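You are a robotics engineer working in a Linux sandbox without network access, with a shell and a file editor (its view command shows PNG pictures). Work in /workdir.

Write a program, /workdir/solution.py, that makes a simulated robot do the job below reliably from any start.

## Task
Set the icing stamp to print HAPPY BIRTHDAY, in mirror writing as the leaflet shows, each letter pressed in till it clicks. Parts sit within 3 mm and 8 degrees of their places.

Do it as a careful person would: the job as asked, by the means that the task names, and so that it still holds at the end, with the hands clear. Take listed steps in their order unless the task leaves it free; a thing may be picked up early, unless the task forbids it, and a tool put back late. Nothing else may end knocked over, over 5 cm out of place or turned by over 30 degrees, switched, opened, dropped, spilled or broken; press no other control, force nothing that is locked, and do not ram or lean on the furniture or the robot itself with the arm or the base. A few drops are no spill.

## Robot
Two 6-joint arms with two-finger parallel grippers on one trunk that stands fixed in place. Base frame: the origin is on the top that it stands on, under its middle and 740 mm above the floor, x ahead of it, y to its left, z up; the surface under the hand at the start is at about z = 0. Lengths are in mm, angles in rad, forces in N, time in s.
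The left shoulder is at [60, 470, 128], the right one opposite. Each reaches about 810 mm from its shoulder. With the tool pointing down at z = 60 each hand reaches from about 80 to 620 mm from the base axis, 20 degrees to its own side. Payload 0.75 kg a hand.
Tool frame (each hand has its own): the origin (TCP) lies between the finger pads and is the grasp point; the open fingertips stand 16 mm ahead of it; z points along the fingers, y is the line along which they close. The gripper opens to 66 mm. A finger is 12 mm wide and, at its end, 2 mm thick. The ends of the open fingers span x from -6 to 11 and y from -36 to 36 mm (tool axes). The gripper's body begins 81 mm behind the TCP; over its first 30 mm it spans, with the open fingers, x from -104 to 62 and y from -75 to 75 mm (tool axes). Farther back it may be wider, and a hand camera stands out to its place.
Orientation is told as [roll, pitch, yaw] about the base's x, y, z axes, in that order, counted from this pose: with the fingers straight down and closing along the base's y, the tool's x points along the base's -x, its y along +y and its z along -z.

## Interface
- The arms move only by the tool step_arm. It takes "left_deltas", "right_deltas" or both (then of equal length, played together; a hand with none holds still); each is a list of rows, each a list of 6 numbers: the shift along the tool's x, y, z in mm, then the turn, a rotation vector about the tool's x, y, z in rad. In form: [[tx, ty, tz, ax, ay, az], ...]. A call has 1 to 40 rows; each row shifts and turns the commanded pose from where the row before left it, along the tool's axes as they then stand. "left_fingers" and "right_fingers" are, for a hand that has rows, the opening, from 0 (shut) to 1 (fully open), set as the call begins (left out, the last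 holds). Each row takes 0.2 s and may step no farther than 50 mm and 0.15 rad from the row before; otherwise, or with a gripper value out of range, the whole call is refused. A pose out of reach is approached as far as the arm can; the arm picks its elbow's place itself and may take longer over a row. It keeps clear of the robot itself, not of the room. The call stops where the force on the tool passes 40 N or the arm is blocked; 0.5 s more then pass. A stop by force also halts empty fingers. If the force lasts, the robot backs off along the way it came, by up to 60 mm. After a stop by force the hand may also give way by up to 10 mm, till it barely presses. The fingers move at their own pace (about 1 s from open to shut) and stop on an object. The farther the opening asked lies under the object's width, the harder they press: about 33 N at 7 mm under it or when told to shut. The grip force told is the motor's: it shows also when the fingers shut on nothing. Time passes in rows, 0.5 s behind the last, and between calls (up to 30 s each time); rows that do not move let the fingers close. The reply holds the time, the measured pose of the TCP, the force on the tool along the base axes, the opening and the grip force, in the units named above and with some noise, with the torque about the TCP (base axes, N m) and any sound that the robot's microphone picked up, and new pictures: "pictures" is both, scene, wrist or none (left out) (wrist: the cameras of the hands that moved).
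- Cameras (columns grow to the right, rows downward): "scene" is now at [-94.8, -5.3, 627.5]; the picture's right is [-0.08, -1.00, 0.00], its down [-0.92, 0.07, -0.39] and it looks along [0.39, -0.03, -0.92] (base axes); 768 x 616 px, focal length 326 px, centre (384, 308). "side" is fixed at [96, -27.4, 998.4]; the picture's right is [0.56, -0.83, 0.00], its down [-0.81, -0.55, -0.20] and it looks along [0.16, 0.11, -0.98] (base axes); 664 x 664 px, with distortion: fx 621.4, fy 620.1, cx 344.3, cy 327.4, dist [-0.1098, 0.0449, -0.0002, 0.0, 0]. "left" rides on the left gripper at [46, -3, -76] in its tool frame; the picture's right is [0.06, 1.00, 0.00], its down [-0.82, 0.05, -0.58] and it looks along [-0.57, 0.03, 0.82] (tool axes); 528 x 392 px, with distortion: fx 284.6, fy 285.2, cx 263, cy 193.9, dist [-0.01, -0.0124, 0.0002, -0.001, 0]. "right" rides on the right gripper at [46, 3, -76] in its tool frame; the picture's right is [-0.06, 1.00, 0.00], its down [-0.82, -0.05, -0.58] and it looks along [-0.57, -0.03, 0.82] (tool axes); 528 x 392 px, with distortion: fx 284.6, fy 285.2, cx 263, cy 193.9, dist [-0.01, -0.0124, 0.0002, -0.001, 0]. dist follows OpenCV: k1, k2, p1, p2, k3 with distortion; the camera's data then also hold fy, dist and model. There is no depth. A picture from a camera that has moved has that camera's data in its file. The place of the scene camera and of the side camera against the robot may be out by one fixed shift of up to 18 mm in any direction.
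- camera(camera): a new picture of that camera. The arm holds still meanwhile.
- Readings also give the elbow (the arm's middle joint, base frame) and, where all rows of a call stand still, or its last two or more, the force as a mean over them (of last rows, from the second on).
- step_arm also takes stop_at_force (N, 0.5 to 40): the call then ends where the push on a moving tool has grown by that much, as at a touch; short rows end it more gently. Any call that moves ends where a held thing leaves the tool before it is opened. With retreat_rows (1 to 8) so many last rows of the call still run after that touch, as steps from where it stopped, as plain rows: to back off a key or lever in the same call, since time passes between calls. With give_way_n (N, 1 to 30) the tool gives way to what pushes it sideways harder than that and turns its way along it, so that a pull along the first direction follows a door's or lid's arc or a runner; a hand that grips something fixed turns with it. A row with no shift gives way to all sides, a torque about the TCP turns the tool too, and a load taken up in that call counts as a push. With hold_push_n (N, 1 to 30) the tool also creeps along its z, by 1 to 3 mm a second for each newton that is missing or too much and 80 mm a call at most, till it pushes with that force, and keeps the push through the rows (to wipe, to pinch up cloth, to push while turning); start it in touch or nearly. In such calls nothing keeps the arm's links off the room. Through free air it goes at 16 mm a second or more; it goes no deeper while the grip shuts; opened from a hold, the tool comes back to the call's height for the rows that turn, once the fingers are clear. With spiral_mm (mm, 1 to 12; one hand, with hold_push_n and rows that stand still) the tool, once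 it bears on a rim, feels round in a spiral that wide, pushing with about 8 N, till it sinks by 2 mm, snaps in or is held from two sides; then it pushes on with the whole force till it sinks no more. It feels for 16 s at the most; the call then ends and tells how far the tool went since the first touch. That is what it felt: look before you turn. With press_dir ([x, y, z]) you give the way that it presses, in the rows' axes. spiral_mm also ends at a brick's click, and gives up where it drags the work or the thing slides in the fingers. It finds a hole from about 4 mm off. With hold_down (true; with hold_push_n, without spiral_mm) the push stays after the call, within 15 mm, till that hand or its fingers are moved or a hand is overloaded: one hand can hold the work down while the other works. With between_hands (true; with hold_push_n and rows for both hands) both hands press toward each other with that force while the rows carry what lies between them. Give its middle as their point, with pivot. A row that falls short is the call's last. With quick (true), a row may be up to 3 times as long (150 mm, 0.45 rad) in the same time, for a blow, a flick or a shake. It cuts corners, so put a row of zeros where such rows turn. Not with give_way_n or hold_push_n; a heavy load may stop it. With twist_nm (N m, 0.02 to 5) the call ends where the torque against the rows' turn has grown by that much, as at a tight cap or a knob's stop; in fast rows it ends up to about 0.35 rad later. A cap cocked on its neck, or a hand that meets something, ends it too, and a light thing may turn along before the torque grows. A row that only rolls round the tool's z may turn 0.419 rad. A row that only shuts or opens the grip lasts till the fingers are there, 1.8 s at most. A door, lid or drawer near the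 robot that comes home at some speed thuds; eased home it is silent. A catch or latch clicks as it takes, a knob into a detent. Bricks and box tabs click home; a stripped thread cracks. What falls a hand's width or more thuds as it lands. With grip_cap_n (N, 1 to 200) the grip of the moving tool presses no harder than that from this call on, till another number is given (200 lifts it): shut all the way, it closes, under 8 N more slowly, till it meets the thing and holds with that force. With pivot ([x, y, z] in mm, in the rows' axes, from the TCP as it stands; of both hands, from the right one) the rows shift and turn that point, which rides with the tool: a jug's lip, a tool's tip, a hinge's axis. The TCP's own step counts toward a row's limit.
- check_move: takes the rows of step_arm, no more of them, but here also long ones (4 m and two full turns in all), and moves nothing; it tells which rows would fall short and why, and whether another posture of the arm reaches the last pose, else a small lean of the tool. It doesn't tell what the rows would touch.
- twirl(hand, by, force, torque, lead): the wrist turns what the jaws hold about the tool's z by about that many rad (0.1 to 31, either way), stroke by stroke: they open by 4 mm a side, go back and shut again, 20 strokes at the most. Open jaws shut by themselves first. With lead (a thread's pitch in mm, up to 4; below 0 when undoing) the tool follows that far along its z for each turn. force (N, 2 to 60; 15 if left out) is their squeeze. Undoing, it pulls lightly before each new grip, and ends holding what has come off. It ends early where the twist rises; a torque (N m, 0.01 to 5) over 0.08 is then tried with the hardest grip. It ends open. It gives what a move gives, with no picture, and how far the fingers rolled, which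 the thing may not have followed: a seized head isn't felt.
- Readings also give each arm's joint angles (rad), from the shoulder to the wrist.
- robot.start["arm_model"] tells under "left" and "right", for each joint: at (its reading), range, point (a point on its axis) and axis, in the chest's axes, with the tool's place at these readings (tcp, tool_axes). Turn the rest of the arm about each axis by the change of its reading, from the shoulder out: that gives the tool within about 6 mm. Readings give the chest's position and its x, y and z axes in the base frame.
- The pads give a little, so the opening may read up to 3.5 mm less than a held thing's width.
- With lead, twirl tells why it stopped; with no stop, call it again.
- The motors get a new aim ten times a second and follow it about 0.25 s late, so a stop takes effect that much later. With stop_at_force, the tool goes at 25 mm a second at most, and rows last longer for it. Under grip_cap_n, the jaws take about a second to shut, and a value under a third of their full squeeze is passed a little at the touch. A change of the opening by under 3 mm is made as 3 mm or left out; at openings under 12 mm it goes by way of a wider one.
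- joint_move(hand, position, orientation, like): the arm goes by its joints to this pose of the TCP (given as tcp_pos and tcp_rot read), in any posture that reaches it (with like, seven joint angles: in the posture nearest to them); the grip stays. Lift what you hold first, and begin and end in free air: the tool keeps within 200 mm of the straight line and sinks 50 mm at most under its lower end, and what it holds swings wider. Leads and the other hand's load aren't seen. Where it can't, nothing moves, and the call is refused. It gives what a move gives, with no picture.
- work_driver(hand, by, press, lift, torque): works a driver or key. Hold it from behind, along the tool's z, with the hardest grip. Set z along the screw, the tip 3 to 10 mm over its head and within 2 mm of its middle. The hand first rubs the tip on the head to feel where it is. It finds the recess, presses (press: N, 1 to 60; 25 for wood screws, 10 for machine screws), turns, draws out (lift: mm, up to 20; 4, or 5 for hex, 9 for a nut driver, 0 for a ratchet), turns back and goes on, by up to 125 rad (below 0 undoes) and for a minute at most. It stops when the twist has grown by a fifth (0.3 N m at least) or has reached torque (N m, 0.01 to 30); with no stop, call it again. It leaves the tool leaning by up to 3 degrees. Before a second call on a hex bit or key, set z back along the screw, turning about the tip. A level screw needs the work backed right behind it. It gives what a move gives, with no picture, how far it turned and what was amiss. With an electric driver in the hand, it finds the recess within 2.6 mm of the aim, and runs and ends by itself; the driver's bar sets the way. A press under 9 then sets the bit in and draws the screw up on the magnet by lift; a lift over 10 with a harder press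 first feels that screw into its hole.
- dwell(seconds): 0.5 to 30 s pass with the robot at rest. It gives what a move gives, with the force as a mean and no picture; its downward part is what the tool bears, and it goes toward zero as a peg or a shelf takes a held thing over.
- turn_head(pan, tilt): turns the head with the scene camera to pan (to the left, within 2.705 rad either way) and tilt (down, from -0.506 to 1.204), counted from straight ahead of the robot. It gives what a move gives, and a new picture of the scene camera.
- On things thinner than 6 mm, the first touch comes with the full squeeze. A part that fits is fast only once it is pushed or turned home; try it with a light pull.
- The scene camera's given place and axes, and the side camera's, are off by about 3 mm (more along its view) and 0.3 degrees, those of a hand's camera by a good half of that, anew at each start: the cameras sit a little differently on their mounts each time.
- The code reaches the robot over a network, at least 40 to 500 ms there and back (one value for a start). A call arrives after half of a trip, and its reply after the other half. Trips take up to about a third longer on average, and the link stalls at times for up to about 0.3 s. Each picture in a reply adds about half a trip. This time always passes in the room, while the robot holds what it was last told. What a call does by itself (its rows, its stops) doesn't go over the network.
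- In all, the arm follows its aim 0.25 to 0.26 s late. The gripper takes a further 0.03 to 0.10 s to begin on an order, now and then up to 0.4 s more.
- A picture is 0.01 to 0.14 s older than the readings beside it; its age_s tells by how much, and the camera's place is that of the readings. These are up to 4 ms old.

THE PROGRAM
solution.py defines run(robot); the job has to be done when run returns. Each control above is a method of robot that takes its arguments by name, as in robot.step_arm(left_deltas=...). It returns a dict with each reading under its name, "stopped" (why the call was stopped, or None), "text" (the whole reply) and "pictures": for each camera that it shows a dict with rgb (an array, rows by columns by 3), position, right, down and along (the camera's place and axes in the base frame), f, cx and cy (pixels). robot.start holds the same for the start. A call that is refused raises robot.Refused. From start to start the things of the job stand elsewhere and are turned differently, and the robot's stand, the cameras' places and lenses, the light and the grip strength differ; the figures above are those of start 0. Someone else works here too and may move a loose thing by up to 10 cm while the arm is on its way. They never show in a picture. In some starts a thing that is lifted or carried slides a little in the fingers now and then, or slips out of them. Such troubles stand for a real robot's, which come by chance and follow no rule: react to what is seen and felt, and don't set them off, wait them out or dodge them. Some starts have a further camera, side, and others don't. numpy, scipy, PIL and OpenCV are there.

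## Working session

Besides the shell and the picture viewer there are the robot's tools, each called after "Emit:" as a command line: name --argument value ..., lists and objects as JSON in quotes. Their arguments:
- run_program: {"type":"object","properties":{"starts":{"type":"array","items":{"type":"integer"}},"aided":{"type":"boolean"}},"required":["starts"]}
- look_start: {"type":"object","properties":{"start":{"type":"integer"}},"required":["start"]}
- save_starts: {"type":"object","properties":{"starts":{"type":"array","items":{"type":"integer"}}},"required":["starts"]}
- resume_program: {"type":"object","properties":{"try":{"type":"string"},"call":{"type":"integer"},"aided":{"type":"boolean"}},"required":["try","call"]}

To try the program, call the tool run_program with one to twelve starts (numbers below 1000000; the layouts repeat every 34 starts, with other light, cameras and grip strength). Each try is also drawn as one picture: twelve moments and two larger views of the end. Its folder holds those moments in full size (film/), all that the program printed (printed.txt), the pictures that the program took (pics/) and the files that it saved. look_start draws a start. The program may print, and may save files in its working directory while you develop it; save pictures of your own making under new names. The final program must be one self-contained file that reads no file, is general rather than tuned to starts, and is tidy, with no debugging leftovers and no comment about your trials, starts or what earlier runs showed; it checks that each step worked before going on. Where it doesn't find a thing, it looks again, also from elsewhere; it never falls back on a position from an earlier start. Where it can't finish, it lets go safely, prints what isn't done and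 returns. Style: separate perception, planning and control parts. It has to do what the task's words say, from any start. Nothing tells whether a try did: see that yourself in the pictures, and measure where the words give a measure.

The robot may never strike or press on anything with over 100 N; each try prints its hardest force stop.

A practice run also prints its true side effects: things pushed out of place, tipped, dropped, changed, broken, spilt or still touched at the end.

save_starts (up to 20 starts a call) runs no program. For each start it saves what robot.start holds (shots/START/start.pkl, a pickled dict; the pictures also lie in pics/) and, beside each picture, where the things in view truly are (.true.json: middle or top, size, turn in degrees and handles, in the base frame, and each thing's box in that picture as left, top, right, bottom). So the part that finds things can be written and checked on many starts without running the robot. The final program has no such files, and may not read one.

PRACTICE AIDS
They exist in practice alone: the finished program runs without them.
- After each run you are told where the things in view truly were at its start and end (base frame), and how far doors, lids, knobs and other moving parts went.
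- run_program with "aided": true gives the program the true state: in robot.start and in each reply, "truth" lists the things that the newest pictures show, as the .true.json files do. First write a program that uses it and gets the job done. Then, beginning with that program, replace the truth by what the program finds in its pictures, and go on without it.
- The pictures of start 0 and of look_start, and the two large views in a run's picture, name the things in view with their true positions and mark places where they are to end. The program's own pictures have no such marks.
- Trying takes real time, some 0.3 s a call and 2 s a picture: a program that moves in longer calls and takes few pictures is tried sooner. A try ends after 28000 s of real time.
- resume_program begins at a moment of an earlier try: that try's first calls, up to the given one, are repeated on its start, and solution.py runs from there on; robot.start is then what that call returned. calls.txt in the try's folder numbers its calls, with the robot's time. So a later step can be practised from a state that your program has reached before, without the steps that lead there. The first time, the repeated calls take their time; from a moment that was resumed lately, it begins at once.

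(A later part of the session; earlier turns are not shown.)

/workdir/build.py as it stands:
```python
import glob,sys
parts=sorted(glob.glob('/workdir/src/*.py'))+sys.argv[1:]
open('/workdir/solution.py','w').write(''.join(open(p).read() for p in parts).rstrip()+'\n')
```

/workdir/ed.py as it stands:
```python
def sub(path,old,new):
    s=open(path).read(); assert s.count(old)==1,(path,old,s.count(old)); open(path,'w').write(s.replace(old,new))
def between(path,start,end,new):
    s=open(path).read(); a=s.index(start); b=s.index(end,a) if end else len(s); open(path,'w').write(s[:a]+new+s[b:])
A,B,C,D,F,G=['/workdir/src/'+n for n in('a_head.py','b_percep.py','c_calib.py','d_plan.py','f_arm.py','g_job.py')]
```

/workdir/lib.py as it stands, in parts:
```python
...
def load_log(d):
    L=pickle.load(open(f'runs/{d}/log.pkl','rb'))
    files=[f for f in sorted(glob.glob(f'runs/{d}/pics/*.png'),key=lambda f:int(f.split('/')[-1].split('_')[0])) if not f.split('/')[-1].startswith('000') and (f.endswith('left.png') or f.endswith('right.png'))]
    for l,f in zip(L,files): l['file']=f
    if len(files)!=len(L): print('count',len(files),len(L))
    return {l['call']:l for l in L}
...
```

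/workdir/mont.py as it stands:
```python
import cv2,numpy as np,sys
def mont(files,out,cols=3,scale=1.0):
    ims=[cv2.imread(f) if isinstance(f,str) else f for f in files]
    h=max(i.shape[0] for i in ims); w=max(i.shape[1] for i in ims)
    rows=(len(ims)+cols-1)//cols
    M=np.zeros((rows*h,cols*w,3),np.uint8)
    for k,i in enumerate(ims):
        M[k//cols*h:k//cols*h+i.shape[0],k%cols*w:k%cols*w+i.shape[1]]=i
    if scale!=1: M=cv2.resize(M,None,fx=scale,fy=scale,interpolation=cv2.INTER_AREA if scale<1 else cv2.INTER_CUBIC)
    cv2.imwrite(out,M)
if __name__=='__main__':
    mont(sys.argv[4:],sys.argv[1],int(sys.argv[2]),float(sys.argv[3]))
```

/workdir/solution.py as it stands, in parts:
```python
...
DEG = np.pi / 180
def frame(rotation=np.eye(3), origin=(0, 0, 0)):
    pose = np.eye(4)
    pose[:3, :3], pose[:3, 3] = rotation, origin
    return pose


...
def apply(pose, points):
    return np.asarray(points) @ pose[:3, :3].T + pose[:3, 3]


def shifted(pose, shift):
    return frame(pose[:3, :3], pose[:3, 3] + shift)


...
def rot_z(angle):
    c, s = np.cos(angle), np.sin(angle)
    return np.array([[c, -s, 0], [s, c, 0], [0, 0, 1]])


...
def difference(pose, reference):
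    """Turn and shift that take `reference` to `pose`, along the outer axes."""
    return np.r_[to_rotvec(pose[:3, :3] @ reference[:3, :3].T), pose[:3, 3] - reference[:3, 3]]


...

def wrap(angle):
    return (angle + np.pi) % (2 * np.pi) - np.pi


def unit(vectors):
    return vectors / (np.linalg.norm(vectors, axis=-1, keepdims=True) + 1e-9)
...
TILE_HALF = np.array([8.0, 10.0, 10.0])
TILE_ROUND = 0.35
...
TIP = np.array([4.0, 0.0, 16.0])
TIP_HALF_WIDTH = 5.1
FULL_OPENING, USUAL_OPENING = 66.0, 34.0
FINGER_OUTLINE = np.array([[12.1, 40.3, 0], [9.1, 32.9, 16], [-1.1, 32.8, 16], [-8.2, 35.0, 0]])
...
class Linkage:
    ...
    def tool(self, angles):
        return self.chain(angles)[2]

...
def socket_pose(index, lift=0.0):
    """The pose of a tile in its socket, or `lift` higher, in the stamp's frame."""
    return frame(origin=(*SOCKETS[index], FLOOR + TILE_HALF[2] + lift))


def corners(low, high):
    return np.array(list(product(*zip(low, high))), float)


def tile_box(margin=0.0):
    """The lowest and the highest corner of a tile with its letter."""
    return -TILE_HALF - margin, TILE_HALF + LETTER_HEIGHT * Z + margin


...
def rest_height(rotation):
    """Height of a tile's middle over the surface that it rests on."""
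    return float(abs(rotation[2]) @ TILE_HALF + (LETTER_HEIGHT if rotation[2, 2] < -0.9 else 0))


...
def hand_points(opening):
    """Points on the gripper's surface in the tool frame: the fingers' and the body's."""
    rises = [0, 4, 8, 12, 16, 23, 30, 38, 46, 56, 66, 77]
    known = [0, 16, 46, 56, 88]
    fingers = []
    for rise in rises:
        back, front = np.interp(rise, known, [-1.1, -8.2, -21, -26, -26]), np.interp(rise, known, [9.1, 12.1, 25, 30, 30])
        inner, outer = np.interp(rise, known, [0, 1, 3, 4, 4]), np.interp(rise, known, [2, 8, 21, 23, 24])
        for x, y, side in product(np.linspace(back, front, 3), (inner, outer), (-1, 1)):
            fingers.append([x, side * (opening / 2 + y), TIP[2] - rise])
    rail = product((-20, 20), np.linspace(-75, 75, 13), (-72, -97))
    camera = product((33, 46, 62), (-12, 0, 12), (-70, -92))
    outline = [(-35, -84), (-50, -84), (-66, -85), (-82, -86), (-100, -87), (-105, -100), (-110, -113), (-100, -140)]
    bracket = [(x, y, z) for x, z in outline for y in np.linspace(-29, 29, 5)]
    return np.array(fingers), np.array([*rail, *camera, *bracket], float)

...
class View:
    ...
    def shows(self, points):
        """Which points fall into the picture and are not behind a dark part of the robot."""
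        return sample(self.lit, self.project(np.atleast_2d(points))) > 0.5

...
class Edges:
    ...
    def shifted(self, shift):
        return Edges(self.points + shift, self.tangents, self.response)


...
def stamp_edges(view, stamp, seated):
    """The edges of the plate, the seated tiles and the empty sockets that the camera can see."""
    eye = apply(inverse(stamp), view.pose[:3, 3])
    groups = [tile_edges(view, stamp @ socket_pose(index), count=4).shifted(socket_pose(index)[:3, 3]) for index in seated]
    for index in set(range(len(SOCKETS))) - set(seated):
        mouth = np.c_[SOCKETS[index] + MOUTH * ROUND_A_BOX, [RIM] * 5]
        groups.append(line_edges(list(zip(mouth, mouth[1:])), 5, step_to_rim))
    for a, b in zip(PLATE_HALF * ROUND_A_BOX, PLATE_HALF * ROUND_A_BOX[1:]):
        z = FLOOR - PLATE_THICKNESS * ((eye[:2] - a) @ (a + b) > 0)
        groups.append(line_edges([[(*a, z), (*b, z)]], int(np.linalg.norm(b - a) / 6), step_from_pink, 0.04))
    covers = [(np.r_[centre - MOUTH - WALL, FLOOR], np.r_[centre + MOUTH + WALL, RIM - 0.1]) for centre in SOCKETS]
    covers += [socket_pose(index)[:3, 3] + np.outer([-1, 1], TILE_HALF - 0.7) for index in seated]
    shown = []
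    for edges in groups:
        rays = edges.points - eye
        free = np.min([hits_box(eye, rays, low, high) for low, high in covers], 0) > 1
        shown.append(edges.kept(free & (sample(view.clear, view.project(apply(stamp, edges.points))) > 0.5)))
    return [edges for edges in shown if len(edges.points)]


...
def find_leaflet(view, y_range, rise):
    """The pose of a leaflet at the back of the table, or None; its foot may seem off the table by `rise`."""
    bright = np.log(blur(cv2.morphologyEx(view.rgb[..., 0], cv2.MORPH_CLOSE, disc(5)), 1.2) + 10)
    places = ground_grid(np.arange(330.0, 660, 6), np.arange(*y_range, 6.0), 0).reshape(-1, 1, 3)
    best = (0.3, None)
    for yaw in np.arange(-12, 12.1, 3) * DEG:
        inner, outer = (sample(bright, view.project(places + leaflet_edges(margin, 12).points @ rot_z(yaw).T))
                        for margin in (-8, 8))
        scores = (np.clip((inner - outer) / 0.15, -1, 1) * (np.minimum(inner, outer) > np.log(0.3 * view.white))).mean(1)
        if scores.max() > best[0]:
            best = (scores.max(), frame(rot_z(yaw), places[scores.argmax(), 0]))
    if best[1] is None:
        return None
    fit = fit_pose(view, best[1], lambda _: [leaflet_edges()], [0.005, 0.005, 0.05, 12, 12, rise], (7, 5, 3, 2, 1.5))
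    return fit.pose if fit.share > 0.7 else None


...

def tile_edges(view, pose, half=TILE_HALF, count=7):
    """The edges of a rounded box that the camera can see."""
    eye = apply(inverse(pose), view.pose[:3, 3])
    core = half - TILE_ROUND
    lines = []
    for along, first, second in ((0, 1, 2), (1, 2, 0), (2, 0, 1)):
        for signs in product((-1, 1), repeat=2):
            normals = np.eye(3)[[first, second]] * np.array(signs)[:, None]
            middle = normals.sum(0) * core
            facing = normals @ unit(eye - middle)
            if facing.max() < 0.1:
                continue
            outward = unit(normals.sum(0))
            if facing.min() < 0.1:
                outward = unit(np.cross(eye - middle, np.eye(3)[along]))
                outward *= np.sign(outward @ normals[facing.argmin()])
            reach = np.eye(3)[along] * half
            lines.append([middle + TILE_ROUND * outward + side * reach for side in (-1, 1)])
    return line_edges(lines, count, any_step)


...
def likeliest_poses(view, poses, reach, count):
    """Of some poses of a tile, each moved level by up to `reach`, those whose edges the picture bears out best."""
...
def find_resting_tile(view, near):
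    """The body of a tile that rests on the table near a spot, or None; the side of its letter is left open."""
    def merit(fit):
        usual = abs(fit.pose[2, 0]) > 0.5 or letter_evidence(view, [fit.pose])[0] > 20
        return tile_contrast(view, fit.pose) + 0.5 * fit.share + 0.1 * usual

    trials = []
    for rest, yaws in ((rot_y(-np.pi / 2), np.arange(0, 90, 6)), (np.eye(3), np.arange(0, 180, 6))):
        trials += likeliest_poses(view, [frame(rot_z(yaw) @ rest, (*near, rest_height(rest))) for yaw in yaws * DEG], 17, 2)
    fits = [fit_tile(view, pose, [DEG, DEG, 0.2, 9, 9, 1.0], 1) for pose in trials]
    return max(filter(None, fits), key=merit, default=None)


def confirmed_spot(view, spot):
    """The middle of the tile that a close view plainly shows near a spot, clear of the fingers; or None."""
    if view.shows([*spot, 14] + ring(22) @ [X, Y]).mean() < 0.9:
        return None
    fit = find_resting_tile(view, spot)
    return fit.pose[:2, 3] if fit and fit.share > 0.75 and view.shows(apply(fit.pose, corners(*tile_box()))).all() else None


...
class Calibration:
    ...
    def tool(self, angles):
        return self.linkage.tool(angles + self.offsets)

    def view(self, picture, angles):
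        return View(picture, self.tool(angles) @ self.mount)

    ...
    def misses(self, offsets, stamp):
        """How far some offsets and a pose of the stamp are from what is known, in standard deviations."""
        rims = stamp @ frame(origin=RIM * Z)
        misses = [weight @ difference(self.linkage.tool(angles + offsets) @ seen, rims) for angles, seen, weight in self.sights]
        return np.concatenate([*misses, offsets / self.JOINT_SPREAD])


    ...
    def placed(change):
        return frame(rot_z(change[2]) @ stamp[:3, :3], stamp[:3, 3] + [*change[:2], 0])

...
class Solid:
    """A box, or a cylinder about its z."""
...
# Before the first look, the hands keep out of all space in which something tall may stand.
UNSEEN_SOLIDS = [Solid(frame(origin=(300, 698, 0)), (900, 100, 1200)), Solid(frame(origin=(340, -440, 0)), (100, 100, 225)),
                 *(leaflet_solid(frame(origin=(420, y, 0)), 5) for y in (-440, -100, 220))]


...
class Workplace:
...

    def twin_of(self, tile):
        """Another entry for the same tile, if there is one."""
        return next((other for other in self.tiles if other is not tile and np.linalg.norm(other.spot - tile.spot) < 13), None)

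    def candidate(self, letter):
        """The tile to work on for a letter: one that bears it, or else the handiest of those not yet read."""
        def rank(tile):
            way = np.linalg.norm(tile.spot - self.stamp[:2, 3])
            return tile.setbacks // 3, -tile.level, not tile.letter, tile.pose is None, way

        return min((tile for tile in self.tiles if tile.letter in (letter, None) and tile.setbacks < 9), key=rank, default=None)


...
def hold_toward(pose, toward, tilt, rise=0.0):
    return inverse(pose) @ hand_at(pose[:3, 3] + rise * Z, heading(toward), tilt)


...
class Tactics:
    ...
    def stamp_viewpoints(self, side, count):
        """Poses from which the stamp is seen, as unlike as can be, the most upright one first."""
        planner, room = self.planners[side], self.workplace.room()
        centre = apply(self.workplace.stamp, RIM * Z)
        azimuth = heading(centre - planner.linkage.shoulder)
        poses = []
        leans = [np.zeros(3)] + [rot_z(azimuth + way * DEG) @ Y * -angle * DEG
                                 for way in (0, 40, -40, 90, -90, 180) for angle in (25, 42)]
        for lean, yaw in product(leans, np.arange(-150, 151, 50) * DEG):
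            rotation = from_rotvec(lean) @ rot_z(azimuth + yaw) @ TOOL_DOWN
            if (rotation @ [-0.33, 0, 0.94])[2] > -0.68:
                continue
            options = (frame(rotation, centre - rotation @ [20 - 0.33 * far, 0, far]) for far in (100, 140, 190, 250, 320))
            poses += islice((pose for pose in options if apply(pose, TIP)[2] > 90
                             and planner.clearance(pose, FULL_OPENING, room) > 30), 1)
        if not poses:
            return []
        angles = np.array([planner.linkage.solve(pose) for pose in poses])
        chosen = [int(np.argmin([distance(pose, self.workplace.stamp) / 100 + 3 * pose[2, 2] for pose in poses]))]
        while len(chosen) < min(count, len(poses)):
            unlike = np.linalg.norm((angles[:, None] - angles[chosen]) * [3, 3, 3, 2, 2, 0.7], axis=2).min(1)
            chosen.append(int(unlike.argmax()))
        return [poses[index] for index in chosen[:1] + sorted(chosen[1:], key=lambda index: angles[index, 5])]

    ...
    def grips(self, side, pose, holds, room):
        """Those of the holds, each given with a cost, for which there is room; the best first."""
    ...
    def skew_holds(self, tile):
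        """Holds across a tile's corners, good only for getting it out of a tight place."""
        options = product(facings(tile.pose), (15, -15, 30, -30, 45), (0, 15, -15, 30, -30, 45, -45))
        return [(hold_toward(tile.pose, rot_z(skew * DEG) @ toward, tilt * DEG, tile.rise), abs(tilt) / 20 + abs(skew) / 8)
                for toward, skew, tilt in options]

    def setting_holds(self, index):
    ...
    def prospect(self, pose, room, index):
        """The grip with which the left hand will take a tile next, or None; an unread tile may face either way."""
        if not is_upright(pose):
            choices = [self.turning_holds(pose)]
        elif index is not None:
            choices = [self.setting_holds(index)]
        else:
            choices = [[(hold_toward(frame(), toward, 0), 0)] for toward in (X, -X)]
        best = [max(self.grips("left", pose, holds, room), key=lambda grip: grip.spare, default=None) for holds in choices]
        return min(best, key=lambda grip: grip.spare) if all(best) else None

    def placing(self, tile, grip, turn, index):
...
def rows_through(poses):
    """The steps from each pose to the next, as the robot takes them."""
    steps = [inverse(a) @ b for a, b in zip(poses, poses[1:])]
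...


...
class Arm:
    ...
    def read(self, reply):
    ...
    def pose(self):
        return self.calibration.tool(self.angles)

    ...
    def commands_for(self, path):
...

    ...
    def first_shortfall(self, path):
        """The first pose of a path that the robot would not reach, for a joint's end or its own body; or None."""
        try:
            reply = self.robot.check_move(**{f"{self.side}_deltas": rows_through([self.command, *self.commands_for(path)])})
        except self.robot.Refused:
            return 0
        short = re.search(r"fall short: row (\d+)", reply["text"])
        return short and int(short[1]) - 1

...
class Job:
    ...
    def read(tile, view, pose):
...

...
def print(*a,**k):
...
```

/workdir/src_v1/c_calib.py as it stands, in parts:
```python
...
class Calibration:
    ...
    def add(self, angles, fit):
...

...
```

```bash
cd /workdir && cat src/c_calib.py; cat drop_tail.py; python build.py && python - <<'EOF'
import ast,re,collections
src=open('/workdir/solution.py').read();t=ast.parse(src)
names=set()
for n in ast.walk(t):
    if isinstance(n,(ast.FunctionDef,ast.ClassDef)): names.add(n.name)
    if isinstance(n,ast.Name) and isinstance(n.ctx,ast.Store): names.add(n.id)
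    if isinstance(n,ast.Attribute) and isinstance(n.ctx,ast.Store): names.add(n.attr)
    if isinstance(n,ast.arg): names.add(n.arg)
print([n for n in sorted(names) if len(re.findall(r'\b'+n+r'\b',src))<2])
EOF
python -m pyflakes solution.py 2>&1 | head
```

```text
# ---- The arms' own errors ---------------------------------------------------
class Calibration:
    """Where an arm's camera sits and the constant errors of its joint readings, learnt from pictures of the stamp."""
    JOINT_SPREAD = np.array([1.0, 0.7, 1.0, 3.0, 2.0, 4.0]) * DEG
    PICTURE_SPREAD = np.array([0.7 * DEG, 0.7 * DEG, 0.25 * DEG, 0.5, 0.5, 0.7])

    def __init__(self, linkage, stated_mount, shots=()):
        self.linkage, self.shots = linkage, shots
        self.mount = find_mount([picture for picture, _ in shots], stated_mount) if shots else stated_mount
        self.offsets = np.zeros(6)
        self.sights = []

    def tool(self, angles):
        return self.linkage.tool(angles + self.offsets)

    def view(self, picture, angles):
        return View(picture, self.tool(angles) @ self.mount)

    def sight(self, stamp):
        """Finds the stamp in each shot, as seen from the tool."""
        self.sights = []
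        for picture, angles in self.shots:
            fit = fit_stamp_roughly_seen(self.view(picture, angles), stamp)
            if fit is not None:
                seen = inverse(self.tool(angles)) @ fit.pose @ frame(origin=RIM * Z)
                covariance = fit.covariance + np.diag(self.PICTURE_SPREAD ** 2)
                self.sights.append((angles, seen, np.linalg.inv(np.linalg.cholesky(covariance))))

    def misses(self, offsets, stamp):
        """How far some offsets and a pose of the stamp are from what is known, in standard deviations."""
        rims = stamp @ frame(origin=RIM * Z)
        misses = [weight @ difference(self.linkage.tool(angles + offsets) @ seen, rims) for angles, seen, weight in self.sights]
        return np.concatenate([*misses, offsets / self.JOINT_SPREAD])


def solve_calibrations(calibrations, stamp):
    """Sets the arms' offsets so that all their sights agree; gives the stamp's pose, or None if they do not."""
    def placed(change):
        return frame(rot_z(change[2]) @ stamp[:3, :3], stamp[:3, 3] + [*change[:2], 0])

    def residuals(unknown):
        misses = [each.misses(offsets, placed(unknown)) for each, offsets in zip(calibrations, unknown[3:].reshape(-1, 6))]
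        return np.concatenate([*misses, unknown[:3] / [9, 9, 0.4 * DEG]])

    unknown = np.zeros(3 + 6 * len(calibrations))
    for _ in range(2):
        for each in calibrations:
            each.sight(placed(unknown))
        scales = [3, 3] + [0.01] * (len(unknown) - 2)
        unknown = least_squares(residuals, unknown, loss="soft_l1", f_scale=2, x_scale=scales).x
        for each, offsets in zip(calibrations, unknown[3:].reshape(-1, 6)):
            each.offsets = offsets
    seen = all(2 * len(each.sights) >= len(each.shots) for each in calibrations)
    return placed(unknown) if seen and np.percentile(abs(residuals(unknown)), 80) < 3 else None



DROPS=[];RNG=np.random.default_rng()
_line_up=Job.line_up
def line_up_(self,arm,hold,index):
    if DROPS.count(index)<1 and index>=1 and len(DROPS)<7:
        DROPS.append(index);k=RNG.integers(3)
        off=[RNG.uniform(-25,25),RNG.uniform(-25,25),RNG.uniform(0,15)] if k else [RNG.uniform(-2,2),RNG.uniform(-2,2),-20]
        arm.travel(line(arm.pose,shifted(arm.pose,off)))
        arm.set_fingers(30);r=arm.robot.camera(camera='scene')
        say('DROP',index,off,[(t['name'][0],t['centre'],t['tilt']) for t in r['truth'] if 'tile' in t['name'] and t['centre'][2]>20 and (t['centre'][2]!=37 or t['tilt'])])
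        arm.rise(40);arm.opening=0
        raise Setback('forced drop')
    return _line_up(self,arm,hold,index)
Job.line_up=line_up_
['TIP_HALF_WIDTH', 'run', 'wrap']
python3.13: No module named pyflakes
```

```bash
cd /workdir && cat > e21.py <<'EOF'
from ed import *
sub(A,'TIP_HALF_WIDTH = 5.1\n','')
sub(A,'''def wrap(angle):
    return (angle + np.pi) % (2 * np.pi) - np.pi


''','')
sub(A,'''    known = [0, 16, 46, 56, 88]
    fingers = []
    for rise in rises:
        back, front = np.interp(rise, known, [-1.1, -8.2, -21, -26, -26]), np.interp(rise, known, [9.1, 12.1, 25, 30, 30])
        inner, outer = np.interp(rise, known, [0, 1, 3, 4, 4]), np.interp(rise, known, [2, 8, 21, 23, 24])
''','''    faces = ([-1.1, -8.2, -21, -26, -26], [9.1, 12.1, 25, 30, 30], [0, 1, 3, 4, 4], [2, 8, 21, 23, 24])
    fingers = []
    for rise in rises:
        back, front, inner, outer = (np.interp(rise, [0, 16, 46, 56, 88], face) for face in faces)
''')
sub(B,'''    groups = [tile_edges(view, stamp @ socket_pose(index), count=4).shifted(socket_pose(index)[:3, 3]) for index in seated]
''','''    seats = [socket_pose(index) for index in seated]
    groups = [tile_edges(view, stamp @ seat, count=4).shifted(seat[:3, 3]) for seat in seats]
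''')
sub(B,'''[socket_pose(index)[:3, 3] + np.outer([-1, 1], TILE_HALF - 0.7) for index in seated]''','''[seat[:3, 3] + np.outer([-1, 1], TILE_HALF - 0.7) for seat in seats]''')
sub(B,'''        scores = (np.clip((inner - outer) / 0.15, -1, 1) * (np.minimum(inner, outer) > np.log(0.3 * view.white))).mean(1)
''','''        lit = np.minimum(inner, outer) > np.log(0.3 * view.white)
        scores = (np.clip((inner - outer) / 0.15, -1, 1) * lit).mean(1)
''')
sub(B,'''        trials += likeliest_poses(view, [frame(rot_z(yaw) @ rest, (*near, rest_height(rest))) for yaw in yaws * DEG], 17, 2)
''','''        poses = [frame(rot_z(yaw) @ rest, (*near, rest_height(rest))) for yaw in yaws * DEG]
        trials += likeliest_poses(view, poses, 17, 2)
''')
sub(B,'''    return fit.pose[:2, 3] if fit and fit.share > 0.75 and view.shows(apply(fit.pose, corners(*tile_box()))).all() else None
''','''    plain = fit and fit.share > 0.75 and view.shows(apply(fit.pose, corners(*tile_box()))).all()
    return fit.pose[:2, 3] if plain else None
''')
sub(B,'def tile_edges(view, pose, half=TILE_HALF, count=7):','def tile_edges(view, pose, count=7):')
sub(B,'    core = half - TILE_ROUND','    core = TILE_HALF - TILE_ROUND')
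sub(B,'np.eye(3)[along] * half','np.eye(3)[along] * TILE_HALF')
sub(C,'''        misses = [weight @ difference(self.linkage.tool(angles + offsets) @ seen, rims) for angles, seen, weight in self.sights]
''','''        misses = [weight @ difference(self.linkage.tool(angles + offsets) @ seen, rims)
                  for angles, seen, weight in self.sights]
''')
sub(C,'''        misses = [each.misses(offsets, placed(unknown)) for each, offsets in zip(calibrations, unknown[3:].reshape(-1, 6))]
''','''        misses = [each.misses(offsets, placed(unknown))
                  for each, offsets in zip(calibrations, unknown[3:].reshape(-1, 6))]
''')
sub(D,'''UNSEEN_SOLIDS = [Solid(frame(origin=(300, 698, 0)), (900, 100, 1200)), Solid(frame(origin=(340, -440, 0)), (100, 100, 225)),
''','''UNSEEN_SOLIDS = [Solid(frame(origin=(300, 698, 0)), (900, 100, 1200)),
                 Solid(frame(origin=(340, -440, 0)), (100, 100, 225)),
''')
sub(D,'''        """Another entry for the same tile, if there is one."""
        return next((other for other in self.tiles if other is not tile and np.linalg.norm(other.spot - tile.spot) < 13), None)
''','''        """Whether there is another entry for the same tile."""
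        return any(other is not tile and np.linalg.norm(other.spot - tile.spot) < 13 for other in self.tiles)
''')
sub(D,'def twin_of(','def has_twin(');sub(G,'twin_of(','has_twin(')
sub(D,'''        return min((tile for tile in self.tiles if tile.letter in (letter, None) and tile.setbacks < 9), key=rank, default=None)
''','''        possible = [tile for tile in self.tiles if tile.letter in (letter, None) and tile.setbacks < 9]
        return min(possible, key=rank, default=None)
''')
sub(D,'''            options = (frame(rotation, centre - rotation @ [20 - 0.33 * far, 0, far]) for far in (100, 140, 190, 250, 320))
''','''            options = (frame(rotation, centre - rotation @ [20 - 0.33 * far, 0, far])
                       for far in (100, 140, 190, 250, 320))
''')
sub(D,'''        return [(hold_toward(tile.pose, rot_z(skew * DEG) @ toward, tilt * DEG, tile.rise), abs(tilt) / 20 + abs(skew) / 8)
                for toward, skew, tilt in options]
''','''        return [(hold_toward(tile.pose, rot_z(skew * DEG) @ toward, tilt * DEG, tile.rise),
                 abs(tilt) / 20 + abs(skew) / 8) for toward, skew, tilt in options]
''')
sub(D,'''        best = [max(self.grips("left", pose, holds, room), key=lambda grip: grip.spare, default=None) for holds in choices]
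''','''        best = [max(self.grips("left", pose, holds, room), key=lambda grip: grip.spare, default=None)
                for holds in choices]
''')
sub(F,'''        try:
            reply = self.robot.check_move(**{f"{self.side}_deltas": rows_through([self.command, *self.commands_for(path)])})
''','''        rows = rows_through([self.command, *self.commands_for(path)])
        try:
            reply = self.robot.check_move(**{f"{self.side}_deltas": rows})
''')
EOF
python e21.py && python build.py && awk 'length>120' solution.py | wc -l && grep -n "half=" solution.py; python -c "import ast;ast.parse(open('/workdir/solution.py').read())" && python build.py dev_tail.py drop_tail.py
```

```text
0
```

Emit:
run_program --starts '[140,143,153,219]' --aided true

```text
start 140: the program ran to its end; ended at 3872 s after 1957 calls; force stops 0; side effects: none; picture: runs/028_start140/film.png
truly, at the start (base frame, mm): icing stamp middle [314.0, 130.0, 17.0], turned -172.0 degrees; h-letter tile middle [248.0, 305.0, 8.0], turned -67.0 degrees; a-letter tile middle [382.0, 385.0, 8.0], turned -147.0 degrees; p-letter tile middle [316.0, -54.0, 8.0], turned -96.0 degrees; p-letter tile middle [328.0, 304.0, 8.0], turned 155.0 degrees; y-letter tile middle [411.0, -36.0, 8.0], turned -84.0 degrees; b-letter tile middle [454.0, 184.0, 8.0], turned -71.0 degrees; i-letter tile middle [186.0, -66.0, 8.0], turned 99.0 degrees; r-letter tile middle [419.0, 287.0, 8.0], turned 66.0 degrees; t-letter tile middle [193.0, 259.0, 8.0], turned -46.0 degrees; h-letter tile middle [297.0, -101.0, 8.0], turned -78.0 degrees; d-letter tile middle [161.0, 63.0, 8.0], turned 41.0 degrees; a-letter tile middle [455.0, 119.0, 8.0], turned 38.0 degrees; y-letter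 tile middle [88.0, 48.0, 8.0], turned -102.0 degrees; v-letter tile middle [227.0, 0.0, 11.0], turned 93.0 degrees; l-letter tile middle [354.0, -54.0, 11.0], turned -97.0 degrees
truly, at the end (base frame, mm): icing stamp middle [311.0, 134.0, 17.0], turned -173.0 degrees; h-letter tile middle [268.0, 104.0, 37.0], turned -174.0 degrees; a-letter tile middle [365.0, 165.0, 37.0], turned -174.0 degrees; p-letter tile middle [314.0, 110.0, 37.0], turned -174.0 degrees; p-letter tile middle [337.0, 113.0, 37.0], turned -173.0 degrees; y-letter tile middle [359.0, 115.0, 37.0], turned -173.0 degrees; b-letter tile middle [228.0, 148.0, 37.0], turned -173.0 degrees; i-letter tile middle [251.0, 151.0, 37.0], turned 6.0 degrees; r-letter tile middle [274.0, 153.0, 37.0], turned -173.0 degrees; t-letter tile middle [296.0, 156.0, 37.0], turned -174.0 degrees; h-letter tile middle [319.0, 159.0, 37.0], turned 7.0 degrees; d-letter tile middle [342.0, 162.0, 37.0], turned -173.0 degrees; a-letter tile middle [291.0, 107.0, 37.0], turned -173.0 degrees; y-letter tile middle [388.0, 167.0, 37.0], turned -173.0 degrees; roller handle middle [335.0, -460.0, 103.0], turned -90.0 degrees; e-letter tile middle [288.0, 354.0, 11.0], turned 85.0 degrees
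Setback: forced drop.
Setback: forced drop.
Setback: a tile is not where it was.
Setback: no tile is to be made out at [367. 233.].
Setback: no tile is to be made out at [281.  17.].
Setback: a tile is not where it was.
seated 13 prints 32

start 143: the program ran to its end; ended at 2497 s after 1534 calls; force stops 0; side effects: none; picture: runs/028_start143/film.png
truly, at the start (base frame, mm): icing stamp middle [250.0, 120.0, 17.0], turned 176.0 degrees; h-letter tile middle [389.0, 162.0, 8.0], turned -4.0 degrees; a-letter tile middle [564.0, 386.0, 8.0], turned 94.0 degrees; p-letter tile middle [303.0, -126.0, 8.0], turned 111.0 degrees; p-letter tile middle [299.0, 246.0, 8.0], turned -112.0 degrees; y-letter tile middle [275.0, -75.0, 8.0], turned -43.0 degrees; b-letter tile middle [151.0, 28.0, 8.0], turned 99.0 degrees; i-letter tile middle [236.0, 242.0, 8.0], turned 63.0 degrees; r-letter tile middle [415.0, 270.0, 8.0], turned -97.0 degrees; t-letter tile middle [388.0, 343.0, 8.0], turned -104.0 degrees; h-letter tile middle [450.0, 81.0, 8.0], turned -163.0 degrees; d-letter tile middle [320.0, 434.0, 8.0], turned 75.0 degrees; a-letter tile middle [381.0, 31.0, 8.0], turned -130.0 degrees; y-letter tile middle [344.0, 201.0, 8.0], turned -157.0 degrees; v-letter tile middle [277.0, 0.0, 11.0], turned 93.0 degrees; l-letter tile middle [404.0, -54.0, 11.0], turned -97.0 degrees
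truly, at the end (base frame, mm): icing stamp middle [249.0, 126.0, 17.0], turned 174.0 degrees; h-letter tile middle [201.0, 107.0, 37.0], turned 173.0 degrees; a-letter tile middle [309.0, 144.0, 37.0], turned 173.0 degrees; p-letter tile middle [269.0, 100.0, 37.0], turned 173.0 degrees; p-letter tile middle [246.0, 102.0, 37.0], turned 174.0 degrees; y-letter tile middle [332.0, 142.0, 37.0], turned 173.0 degrees; b-letter tile middle [171.0, 159.0, 37.0], turned 174.0 degrees; i-letter tile middle [194.0, 156.0, 37.0], turned -6.0 degrees; r-letter tile middle [217.0, 154.0, 37.0], turned 174.0 degrees; t-letter tile middle [240.0, 151.0, 37.0], turned 174.0 degrees; h-letter tile middle [263.0, 149.0, 37.0], turned 173.0 degrees; d-letter tile middle [286.0, 147.0, 37.0], turned 174.0 degrees; a-letter tile middle [224.0, 105.0, 37.0], turned 173.0 degrees; y-letter tile middle [292.0, 98.0, 37.0], turned 174.0 degrees; roller handle middle [385.0, -460.0, 103.0], turned -90.0 degrees; e-letter tile middle [338.0, 354.0, 11.0], turned 85.0 degrees
Setback: forced drop.
Setback: forced drop.
Setback: no tile is to be made out at [296. 257.].
Setback: no tile is to be made out at [410. 146.].
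Setback: forced drop.
Setback: forced drop.
seated 13 prints 16

start 153: the program ran to its end; ended at 4194 s after 2256 calls; force stops 0; side effects: none; picture: runs/028_start153/film.png
truly, at the start (base frame, mm): icing stamp middle [173.0, 124.0, 17.0], turned -139.0 degrees; h-letter tile middle [103.0, 312.0, 8.0], turned -38.0 degrees; a-letter tile middle [384.0, 182.0, 8.0], turned -47.0 degrees; p-letter tile middle [348.0, 135.0, 8.0], turned -3.0 degrees; p-letter tile middle [336.0, 437.0, 8.0], turned 109.0 degrees; y-letter tile middle [330.0, 5.0, 8.0], turned 132.0 degrees; b-letter tile middle [366.0, 50.0, 8.0], turned 27.0 degrees; i-letter tile middle [105.0, -19.0, 8.0], turned -97.0 degrees; r-letter tile middle [188.0, 472.0, 8.0], turned -148.0 degrees; t-letter tile middle [193.0, 311.0, 8.0], turned -105.0 degrees; h-letter tile middle [336.0, 212.0, 8.0], turned 56.0 degrees; d-letter tile middle [189.0, 256.0, 8.0], turned 98.0 degrees; a-letter tile middle [348.0, 343.0, 8.0], turned -44.0 degrees; y-letter tile middle [430.0, 181.0, 8.0], turned 51.0 degrees; v-letter tile middle [227.0, 0.0, 11.0], turned 93.0 degrees; l-letter tile middle [354.0, -54.0, 11.0], turned -97.0 degrees
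truly, at the end (base frame, mm): icing stamp middle [175.0, 127.0, 17.0], turned -140.0 degrees; h-letter tile middle [169.0, 153.0, 37.0], turned 39.0 degrees; a-letter tile middle [204.0, 182.0, 37.0], turned -141.0 degrees; p-letter tile middle [208.0, 123.0, 37.0], turned -141.0 degrees; p-letter tile middle [191.0, 108.0, 37.0], turned -140.0 degrees; y-letter tile middle [222.0, 197.0, 37.0], turned -140.0 degrees; b-letter tile middle [116.0, 63.0, 37.0], turned -124.0 degrees; i-letter tile middle [116.0, 108.0, 37.0], turned -140.0 degrees; r-letter tile middle [133.0, 123.0, 37.0], turned -141.0 degrees; t-letter tile middle [151.0, 138.0, 37.0], turned -141.0 degrees; h-letter tile middle [155.0, 79.0, 37.0], turned -141.0 degrees; d-letter tile middle [186.0, 167.0, 37.0], turned -141.0 degrees; a-letter tile middle [173.0, 94.0, 37.0], turned -140.0 degrees; y-letter tile middle [226.0, 138.0, 37.0], turned -141.0 degrees; roller handle middle [335.0, -460.0, 103.0], turned -90.0 degrees; e-letter tile middle [288.0, 354.0, 11.0], turned 85.0 degrees
Setback: forced drop.
Setback: the fingers have not closed on the tile alone.
Setback: the fingers have not closed on the tile alone.
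Setback: the fingers have not closed on the tile alone.
Setback: no tile is to be made out at [354. 201.].
Setback: forced drop.
seated 12 prints 23

start 219: the program ran to its end; ended at 2719 s after 1505 calls; force stops 0; side effects: none; picture: runs/028_start219/film.png
truly, at the start (base frame, mm): icing stamp middle [185.0, 280.0, 17.0], turned -19.0 degrees; h-letter tile middle [304.0, 90.0, 8.0], turned 177.0 degrees; a-letter tile middle [422.0, 449.0, 8.0], turned -57.0 degrees; p-letter tile middle [347.0, 220.0, 8.0], turned -11.0 degrees; p-letter tile middle [357.0, 107.0, 8.0], turned 102.0 degrees; y-letter tile middle [457.0, 123.0, 8.0], turned 4.0 degrees; b-letter tile middle [581.0, -143.0, 8.0], turned 83.0 degrees; i-letter tile middle [262.0, -40.0, 8.0], turned -74.0 degrees; r-letter tile middle [315.0, 46.0, 8.0], turned -84.0 degrees; t-letter tile middle [283.0, 387.0, 8.0], turned -77.0 degrees; h-letter tile middle [307.0, 154.0, 8.0], turned -167.0 degrees; d-letter tile middle [396.0, 349.0, 8.0], turned 82.0 degrees; a-letter tile middle [137.0, 33.0, 8.0], turned 171.0 degrees; y-letter tile middle [421.0, 24.0, 8.0], turned 167.0 degrees; roller handle middle [385.0, -460.0, 103.0], turned -90.0 degrees; zigzag ring middle [356.0, -588.0, 5.0], turned 90.0 degrees
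truly, at the end (base frame, mm): icing stamp middle [179.0, 286.0, 17.0], turned -17.0 degrees; h-letter tile middle [161.0, 266.0, 37.0], turned -16.0 degrees; a-letter tile middle [117.0, 280.0, 37.0], turned -18.0 degrees; p-letter tile middle [164.0, 316.0, 37.0], turned -18.0 degrees; p-letter tile middle [186.0, 309.0, 37.0], turned -17.0 degrees; y-letter tile middle [142.0, 322.0, 37.0], turned -18.0 degrees; b-letter tile middle [250.0, 240.0, 37.0], turned -17.0 degrees; i-letter tile middle [228.0, 247.0, 37.0], turned -16.0 degrees; r-letter tile middle [206.0, 253.0, 37.0], turned -17.0 degrees; t-letter tile middle [184.0, 260.0, 37.0], turned -17.0 degrees; h-letter tile middle [230.0, 296.0, 37.0], turned -17.0 degrees; d-letter tile middle [139.0, 273.0, 37.0], turned -17.0 degrees; a-letter tile middle [208.0, 303.0, 37.0], turned -17.0 degrees; y-letter tile middle [95.0, 286.0, 37.0], turned -17.0 degrees; roller handle middle [385.0, -460.0, 103.0], turned -90.0 degrees; e-letter tile middle [338.0, 354.0, 11.0], turned 85.0 degrees
Setback: a tile is not where it was.
Setback: no tile is to be made out at [308. 156.].
Setback: forced drop.
Setback: forced drop.
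Setback: forced drop.
Setback: no tile is to be made out at [168. 181.].
seated 13 prints 17
```

```bash
cd /workdir && grep "DROP\|PRINT\|fallen\|SET\|^\[[0-9]*\] move" runs/028_start153/trace.txt | cut -c1-200 | awk '/DROP 5/{p=1} p' | head -50; grep -v "stops so far" runs/028_start153/trace.txt | tail -5 | cut -c1-200
```

```text
[1689] DROP 5 [6.790741016046869, -19.956474899920135, 0.04644369335430221] []
[1690] PRINT Setback: forced drop.
[1708]    fallen False
[1714] PRINT Setback: no tile is to be made out at [284.  52.].
[1723] PRINT Setback: no tile is to be made out at [349.  53.].
[1742] move [395.8  32.2] None ('left', 7.8, 's', array([334.,  72.]))
[1758] move [334.  72.] None ('left', 8.0, 'U', array([334.,  72.]))
[1775] SET 5 B None
[1778] SET 5 B None
[1795]    fallen False
[1798] SET 5 B None
[1871] SET 5 B None
[1904] SET 5 B None
[1906] SET 6 I [141.7 -34.1]
[1918] DROP 6 [-7.848667507652529, -3.445850651104948, 9.322381396669867] [('i', [142.0, 97.0, 38.0], 90)]
[1919] PRINT Setback: forced drop.
[1937]    fallen (array([137.8,  99.4,  38.5]), array([-0.9, -0.5,  0. ]))
[1942] move [137.8  99.4] None ('left', 3.5, 's', array([262.,  72.]))
[1971] move [263.9  66.1] None ('left', 21.9, 's', array([244.,  54.]))
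[1989] move [244.  54.] None ('left', 11.5, 'U', array([262.,  72.]))
[2008] SET 6 I [259.2  64.5]
[2034] SET 7 R [390.2 392.2]
[2046] DROP 7 [-15.951371256740925, 15.52615852950371, 9.553886559906395] []
[2047] PRINT Setback: forced drop.
[2065]    fallen False
[2073] move [ 44.7 221.6] None ('left', 5.7, 's', array([136., 234.]))
[2095] move [136. 234.] None ('left', 7.4, 'U', array([136., 216.]))
[2111] SET 7 R [137.4 217.6]
[2136] SET 8 T [228.3 290.5]
[2163] SET 9 H [ 94.8 195.3]
[2187] SET 10 D [300.5 269.5]
[2210] SET 11 A [402.3 111.4]
[2233] SET 12 Y [336.5  73. ]
[2256] PRINT Not done: letter 6, B, has no tile that could be found and taken.
[2251]    press bottom [-0.1 -0.4 -0.5] [0.2 0.2 0.1] force [-2.2  2.8  3. ] w 18.7
[2254]    fit_stamp_nearby stamp (152, 199) [ 0.3  0.2 -0.2 -0.5  0.2  1.1]
[2254]      stamp at [172.  129.6   1.1] -140.1
[2254]    read Y
[2256] PRINT Not done: letter 6, B, has no tile that could be found and taken.
```

```bash
cd /workdir && grep -v "stops so far" runs/028_start153/trace.txt | awk -F'[][]' '($2>=1689 && $2<=1710)||($2>=1775 && $2<=1800)' | cut -c1-180; rm -f v/a.png; python - <<'EOF'
exec(open('lib.py').read())
L=load_log('028_start153');ims=[]
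for c,l in L.items():
    if 1690<c<1709 or 1779<c<1796:
        im=cv2.imread(l['file']);cv2.putText(im,str(c),(3,14),0,.5,(0,0,255));ims.append(im)
mont(ims[:8],'v/a.png',4,1)
EOF
```

```text
[1689]    reply camera None ['taken']
[1689] DROP 5 [6.790741016046869, -19.956474899920135, 0.04644369335430221] []
[1690] PRINT Setback: forced drop.
[1693] spots 12 [[284, 52], [391, 390], [402, 31]] [495.7 142.2] [ 487.7 -460.4] stamp [171.1 126.2]
[1698]    fit_stamp_nearby stamp (186, 211) [ 0.1 -0.2  0.   0.1 -0.1  0.6]
[1701]    fit_stamp_nearby stamp (231, 260) [-0.3 -0.5  0.1  0.4  0.4  0.3]
[1705]    fit_stamp_nearby stamp (187, 216) [-0.3 -0.1  0.   0.  -0.1  0.2]
[1708]    fit_stamp_nearby stamp (173, 210) [ 0.1 -0.4  0.1  0.6  0.4  0.9]
[1708]    poses_hiding_pink tile (36, 49) [2.2 4.4 2.7 0.5 1.5 1.5]
[1708]    poses_hiding_pink tile None 
[1708]    poses_hiding_pink tile None 
[1708]    poses_hiding_pink tile None 
[1708]    poses_hiding_pink tile None 
[1708]    poses_hiding_pink tile None 
[1708]    poses_hiding_pink tile None 
[1708]    poses_hiding_pink tile None 
[1708]    poses_hiding_pink tile None 
[1708]    poses_hiding_pink tile None 
[1708]    poses_hiding_pink tile None 
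[1708]    poses_hiding_pink tile None 
[1708]    poses_hiding_pink tile (36, 49) [-3.9  2.3 -6.9 -0.4 -0.9 -0.7]
[1708]    poses_hiding_pink tile None 
[1708]    poses_hiding_pink tile None 
[1708]    poses_hiding_pink tile None 
[1708]    poses_hiding_pink tile None 
[1708]    poses_hiding_pink tile (33, 49) [ 1.  -5.7  1.6  1.7  7.5  9. ]
[1708]    poses_hiding_pink tile None 
[1708]    poses_hiding_pink tile None 
[1708]    poses_hiding_pink tile None 
[1708]    poses_hiding_pink tile (34, 49) [ 5.6  6.  -0.3  1.   2.5  2.4]
[1708]    poses_hiding_pink tile (36, 49) [11.2  1.1  0.   0.1  3.1  1.1]
[1708]    poses_hiding_pink tile (34, 49) [ 1.9  7.2  3.5 -0.8  0.2 -0.7]
[1708]    poses_hiding_pink tile None 
[1708]    poses_hiding_pink tile None 
[1708]    poses_hiding_pink tile None 
[1708]    poses_hiding_pink tile None 
[1708]    poses_hiding_pink tile (38, 63) [ 5.4  5.6 -9.7  3.4  2.   4.9]
[1708]    poses_hiding_pink tile (38, 49) [ 0.3 -2.2 -0.1  3.5  0.9  4.5]
[1708]    poses_hiding_pink tile (56, 63) [ 2.4  3.   1.4 -0.2 -0.3 -0.1]
[1708]    poses_hiding_pink tile (45, 63) [-0.2 -1.2  1.4 -5.9 -1.7 -7.3]
[1708]    poses_hiding_pink tile (30, 49) [ 0.4  1.2 -1.3  0.6  0.4  1.3]
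[1708]    poses_hiding_pink tile (31, 49) [ 0.9 -0.5  0.4 -1.  -0.8 -1.4]
[1708]    poses_hiding_pink tile (33, 49) [8.2 1.3 0.1 3.5 1.5 5.7]
[1708]    poses_hiding_pink tile None 
[1708]    poses_hiding_pink tile None 
[1708]    poses_hiding_pink tile (47, 63) [ 2.8  0.  -3.3 -6.1 -1.7 -8. ]
[1708]    poses_hiding_pink tile (53, 63) [-0.7 -5.  -1.7  0.3  0.1 -0.7]
[1708]    poses_hiding_pink tile (30, 49) [-5.8 -0.4 -2.  -2.1 -0.6 -2.7]
[1708]    poses_hiding_pink tile None 
[1708]    poses_hiding_pink tile None 
[1708]    poses_hiding_pink tile None 
[1708]    poses_hiding_pink tile (30, 49) [-0.2 -2.3 -0.5  2.4  0.2  2.6]
[1708]    poses_hiding_pink tile None 
[1708]    poses_hiding_pink tile None 
[1708]    poses_hiding_pink tile None 
[1708]    poses_hiding_pink tile None 
[1708]    poses_hiding_pink tile None 
[1708]    poses_hiding_pink tile None 
[1708]    poses_hiding_pink tile None 
[1708]    poses_hiding_pink tile None 
[1708]    poses_hiding_pink tile None 
[1708]    poses_hiding_pink tile None 
[1708]    poses_hiding_pink tile None 
[1708]    poses_hiding_pink tile None 
[1708]    fallen False
[1775]    evidence [115.2]
[1775]    evidence [115.1]
[1775]    inspect rest (28, 28) [-1.2  1.6 10.3]
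[1775] spots 10 [[390, 392]] [495.7 142.2] [ 487.7 -460.4] stamp [171.1 126.2]
[1775]    evidence [115.2  -6.    0.   -7.4]
[1775]    read R
[1775] SET 5 B None
[1778] spots 10 [] [495.7 142.2] [ 487.7 -460.4] stamp [171.1 126.2]
[1778] SET 5 B None
[1779] spots 11 [[171, 126, 'up']] [495.7 142.2] [ 487.7 -460.4] stamp [171.1 126.2]
[1780] spots 11 [[171, 126, 'up']] [495.7 142.2] [ 487.7 -460.4] stamp [171.1 126.2]
[1781] spots 12 [[171, 126, 'up'], [405, 111]] [495.7 142.2] [ 487.7 -460.4] stamp [171.1 126.2]
[1782] spots 12 [[171, 126, 'up'], [405, 111]] [495.7 142.2] [ 487.7 -460.4] stamp [171.1 126.2]
[1785]    fit_stamp_nearby stamp (190, 213) [ 0.2 -0.1 -0.   0.  -0.2  0.9]
[1788]    fit_stamp_nearby stamp (228, 259) [-0.1 -0.6  0.   0.3 -0.3  0.5]
[1792]    fit_stamp_nearby stamp (184, 216) [-0.4 -0.1  0.1  0.1 -0.2  0.6]
[1795]    fit_stamp_nearby stamp (171, 205) [ 0.  -0.5  0.1  0.5  0.   1.2]
[1795]    poses_hiding_pink tile None 
[1795]    poses_hiding_pink tile None 
[1795]    poses_hiding_pink tile None 
[1795]    poses_hiding_pink tile None 
[1795]    poses_hiding_pink tile None 
[1795]    poses_hiding_pink tile None 
[1795]    poses_hiding_pink tile None 
[1795]    poses_hiding_pink tile None 
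[1795]    poses_hiding_pink tile None 
[1795]    poses_hiding_pink tile (31, 49) [ 2.1  9.   1.4 -0.3  3.8  3.6]
[1795]    poses_hiding_pink tile None 
[1795]    poses_hiding_pink tile (37, 49) [ 2.8  2.1 -3.1 -0.2 -1.  -1.5]
[1795]    poses_hiding_pink tile (35, 49) [-2.7 -0.8  3.1  0.1 -0.8 -0.9]
[1795]    poses_hiding_pink tile None 
[1795]    poses_hiding_pink tile None 
[1795]    poses_hiding_pink tile (22, 28) [-7.1 -1.3  1.  -0.3 -2.6 -1.2]
[1795]    poses_hiding_pink tile (33, 49) [ 1.1  5.8  1.4 -0.8 -0.6 -1.7]
[1795]    poses_hiding_pink tile None 
[1795]    poses_hiding_pink tile None 
[1795]    poses_hiding_pink tile None 
[1795]    poses_hiding_pink tile None 
[1795]    poses_hiding_pink tile None 
[1795]    poses_hiding_pink tile None 
[1795]    poses_hiding_pink tile None 
[1795]    poses_hiding_pink tile None 
[1795]    poses_hiding_pink tile (38, 49) [3.5 6.7 5.6 1.8 4.1 5.1]
[1795]    poses_hiding_pink tile None 
[1795]    poses_hiding_pink tile None 
[1795]    poses_hiding_pink tile (56, 63) [ 1.8  2.7  1.7 -0.5  0.2 -0.3]
[1795]    poses_hiding_pink tile None 
[1795]    poses_hiding_pink tile None 
[1795]    poses_hiding_pink tile (38, 49) [-2.1 -5.5  2.9 -2.7 -1.5 -4.6]
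[1795]    poses_hiding_pink tile None 
[1795]    poses_hiding_pink tile (41, 63) [ 8.8 -1.   0.6  2.6  1.9  2.6]
[1795]    poses_hiding_pink tile (36, 49) [ 1.4  2.4  3.6 -1.9 -0.2 -1.2]
[1795]    poses_hiding_pink tile (32, 49) [-2.9  0.5 -1.3 -0.7 -0.7 -0.6]
[1795]    poses_hiding_pink tile (32, 49) [-3.2 -1.1  4.6  0.9 -0.1  0.4]
[1795]    poses_hiding_pink tile None 
[1795]    poses_hiding_pink tile (34, 49) [ 6.2  5.3 -1.5  2.7  1.3  4.9]
[1795]    poses_hiding_pink tile (40, 49) [ 0.8 -1.6  0.6  0.9 -0.1  1.3]
[1795]    poses_hiding_pink tile (58, 63) [-0.5 -4.4 -2.3 -0.3 -0.  -1.7]
[1795]    poses_hiding_pink tile None 
[1795]    poses_hiding_pink tile None 
[1795]    poses_hiding_pink tile (35, 49) [ 2.2  3.8 -2.7 -1.6 -0.1 -1.6]
[1795]    poses_hiding_pink tile (33, 49) [-0.6 -1.5 -0.7  2.2  0.2  2.9]
[1795]    poses_hiding_pink tile (30, 49) [-4.6 -5.   3.4  0.6 -1.  -0.5]
[1795]    poses_hiding_pink tile (32, 49) [-4.7 -9.8  7.1  6.4 -1.   5.4]
[1795]    poses_hiding_pink tile (39, 63) [ 4.9  1.  -5.2 -1.7  0.5 -1.9]
[1795]    poses_hiding_pink tile None 
[1795]    poses_hiding_pink tile (20, 28) [ 3.1  6.  -5.1  0.8  1.2  2. ]
[1795]    poses_hiding_pink tile (31, 49) [ 0.5 -2.4  2.  -4.3 -1.3 -5.8]
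[1795]    poses_hiding_pink tile (21, 28) [ 1.5  4.5 -2.6  1.4  1.1  3.1]
[1795]    poses_hiding_pink tile None 
[1795]    poses_hiding_pink tile None 
[1795]    poses_hiding_pink tile None 
[1795]    poses_hiding_pink tile None 
[1795]    fallen False
[1798]    evidence [102.6]
[1798]    evidence [102.3]
[1798]    inspect rest (28, 28) [-2.9 -0.1 11. ]
[1798] spots 11 [[403, 111]] [495.7 142.2] [ 487.7 -460.4] stamp [171.1 126.2]
[1798]    evidence [102.3  -5.9   0.   -7.6]
[1798]    read A
[1798] SET 5 B None
```

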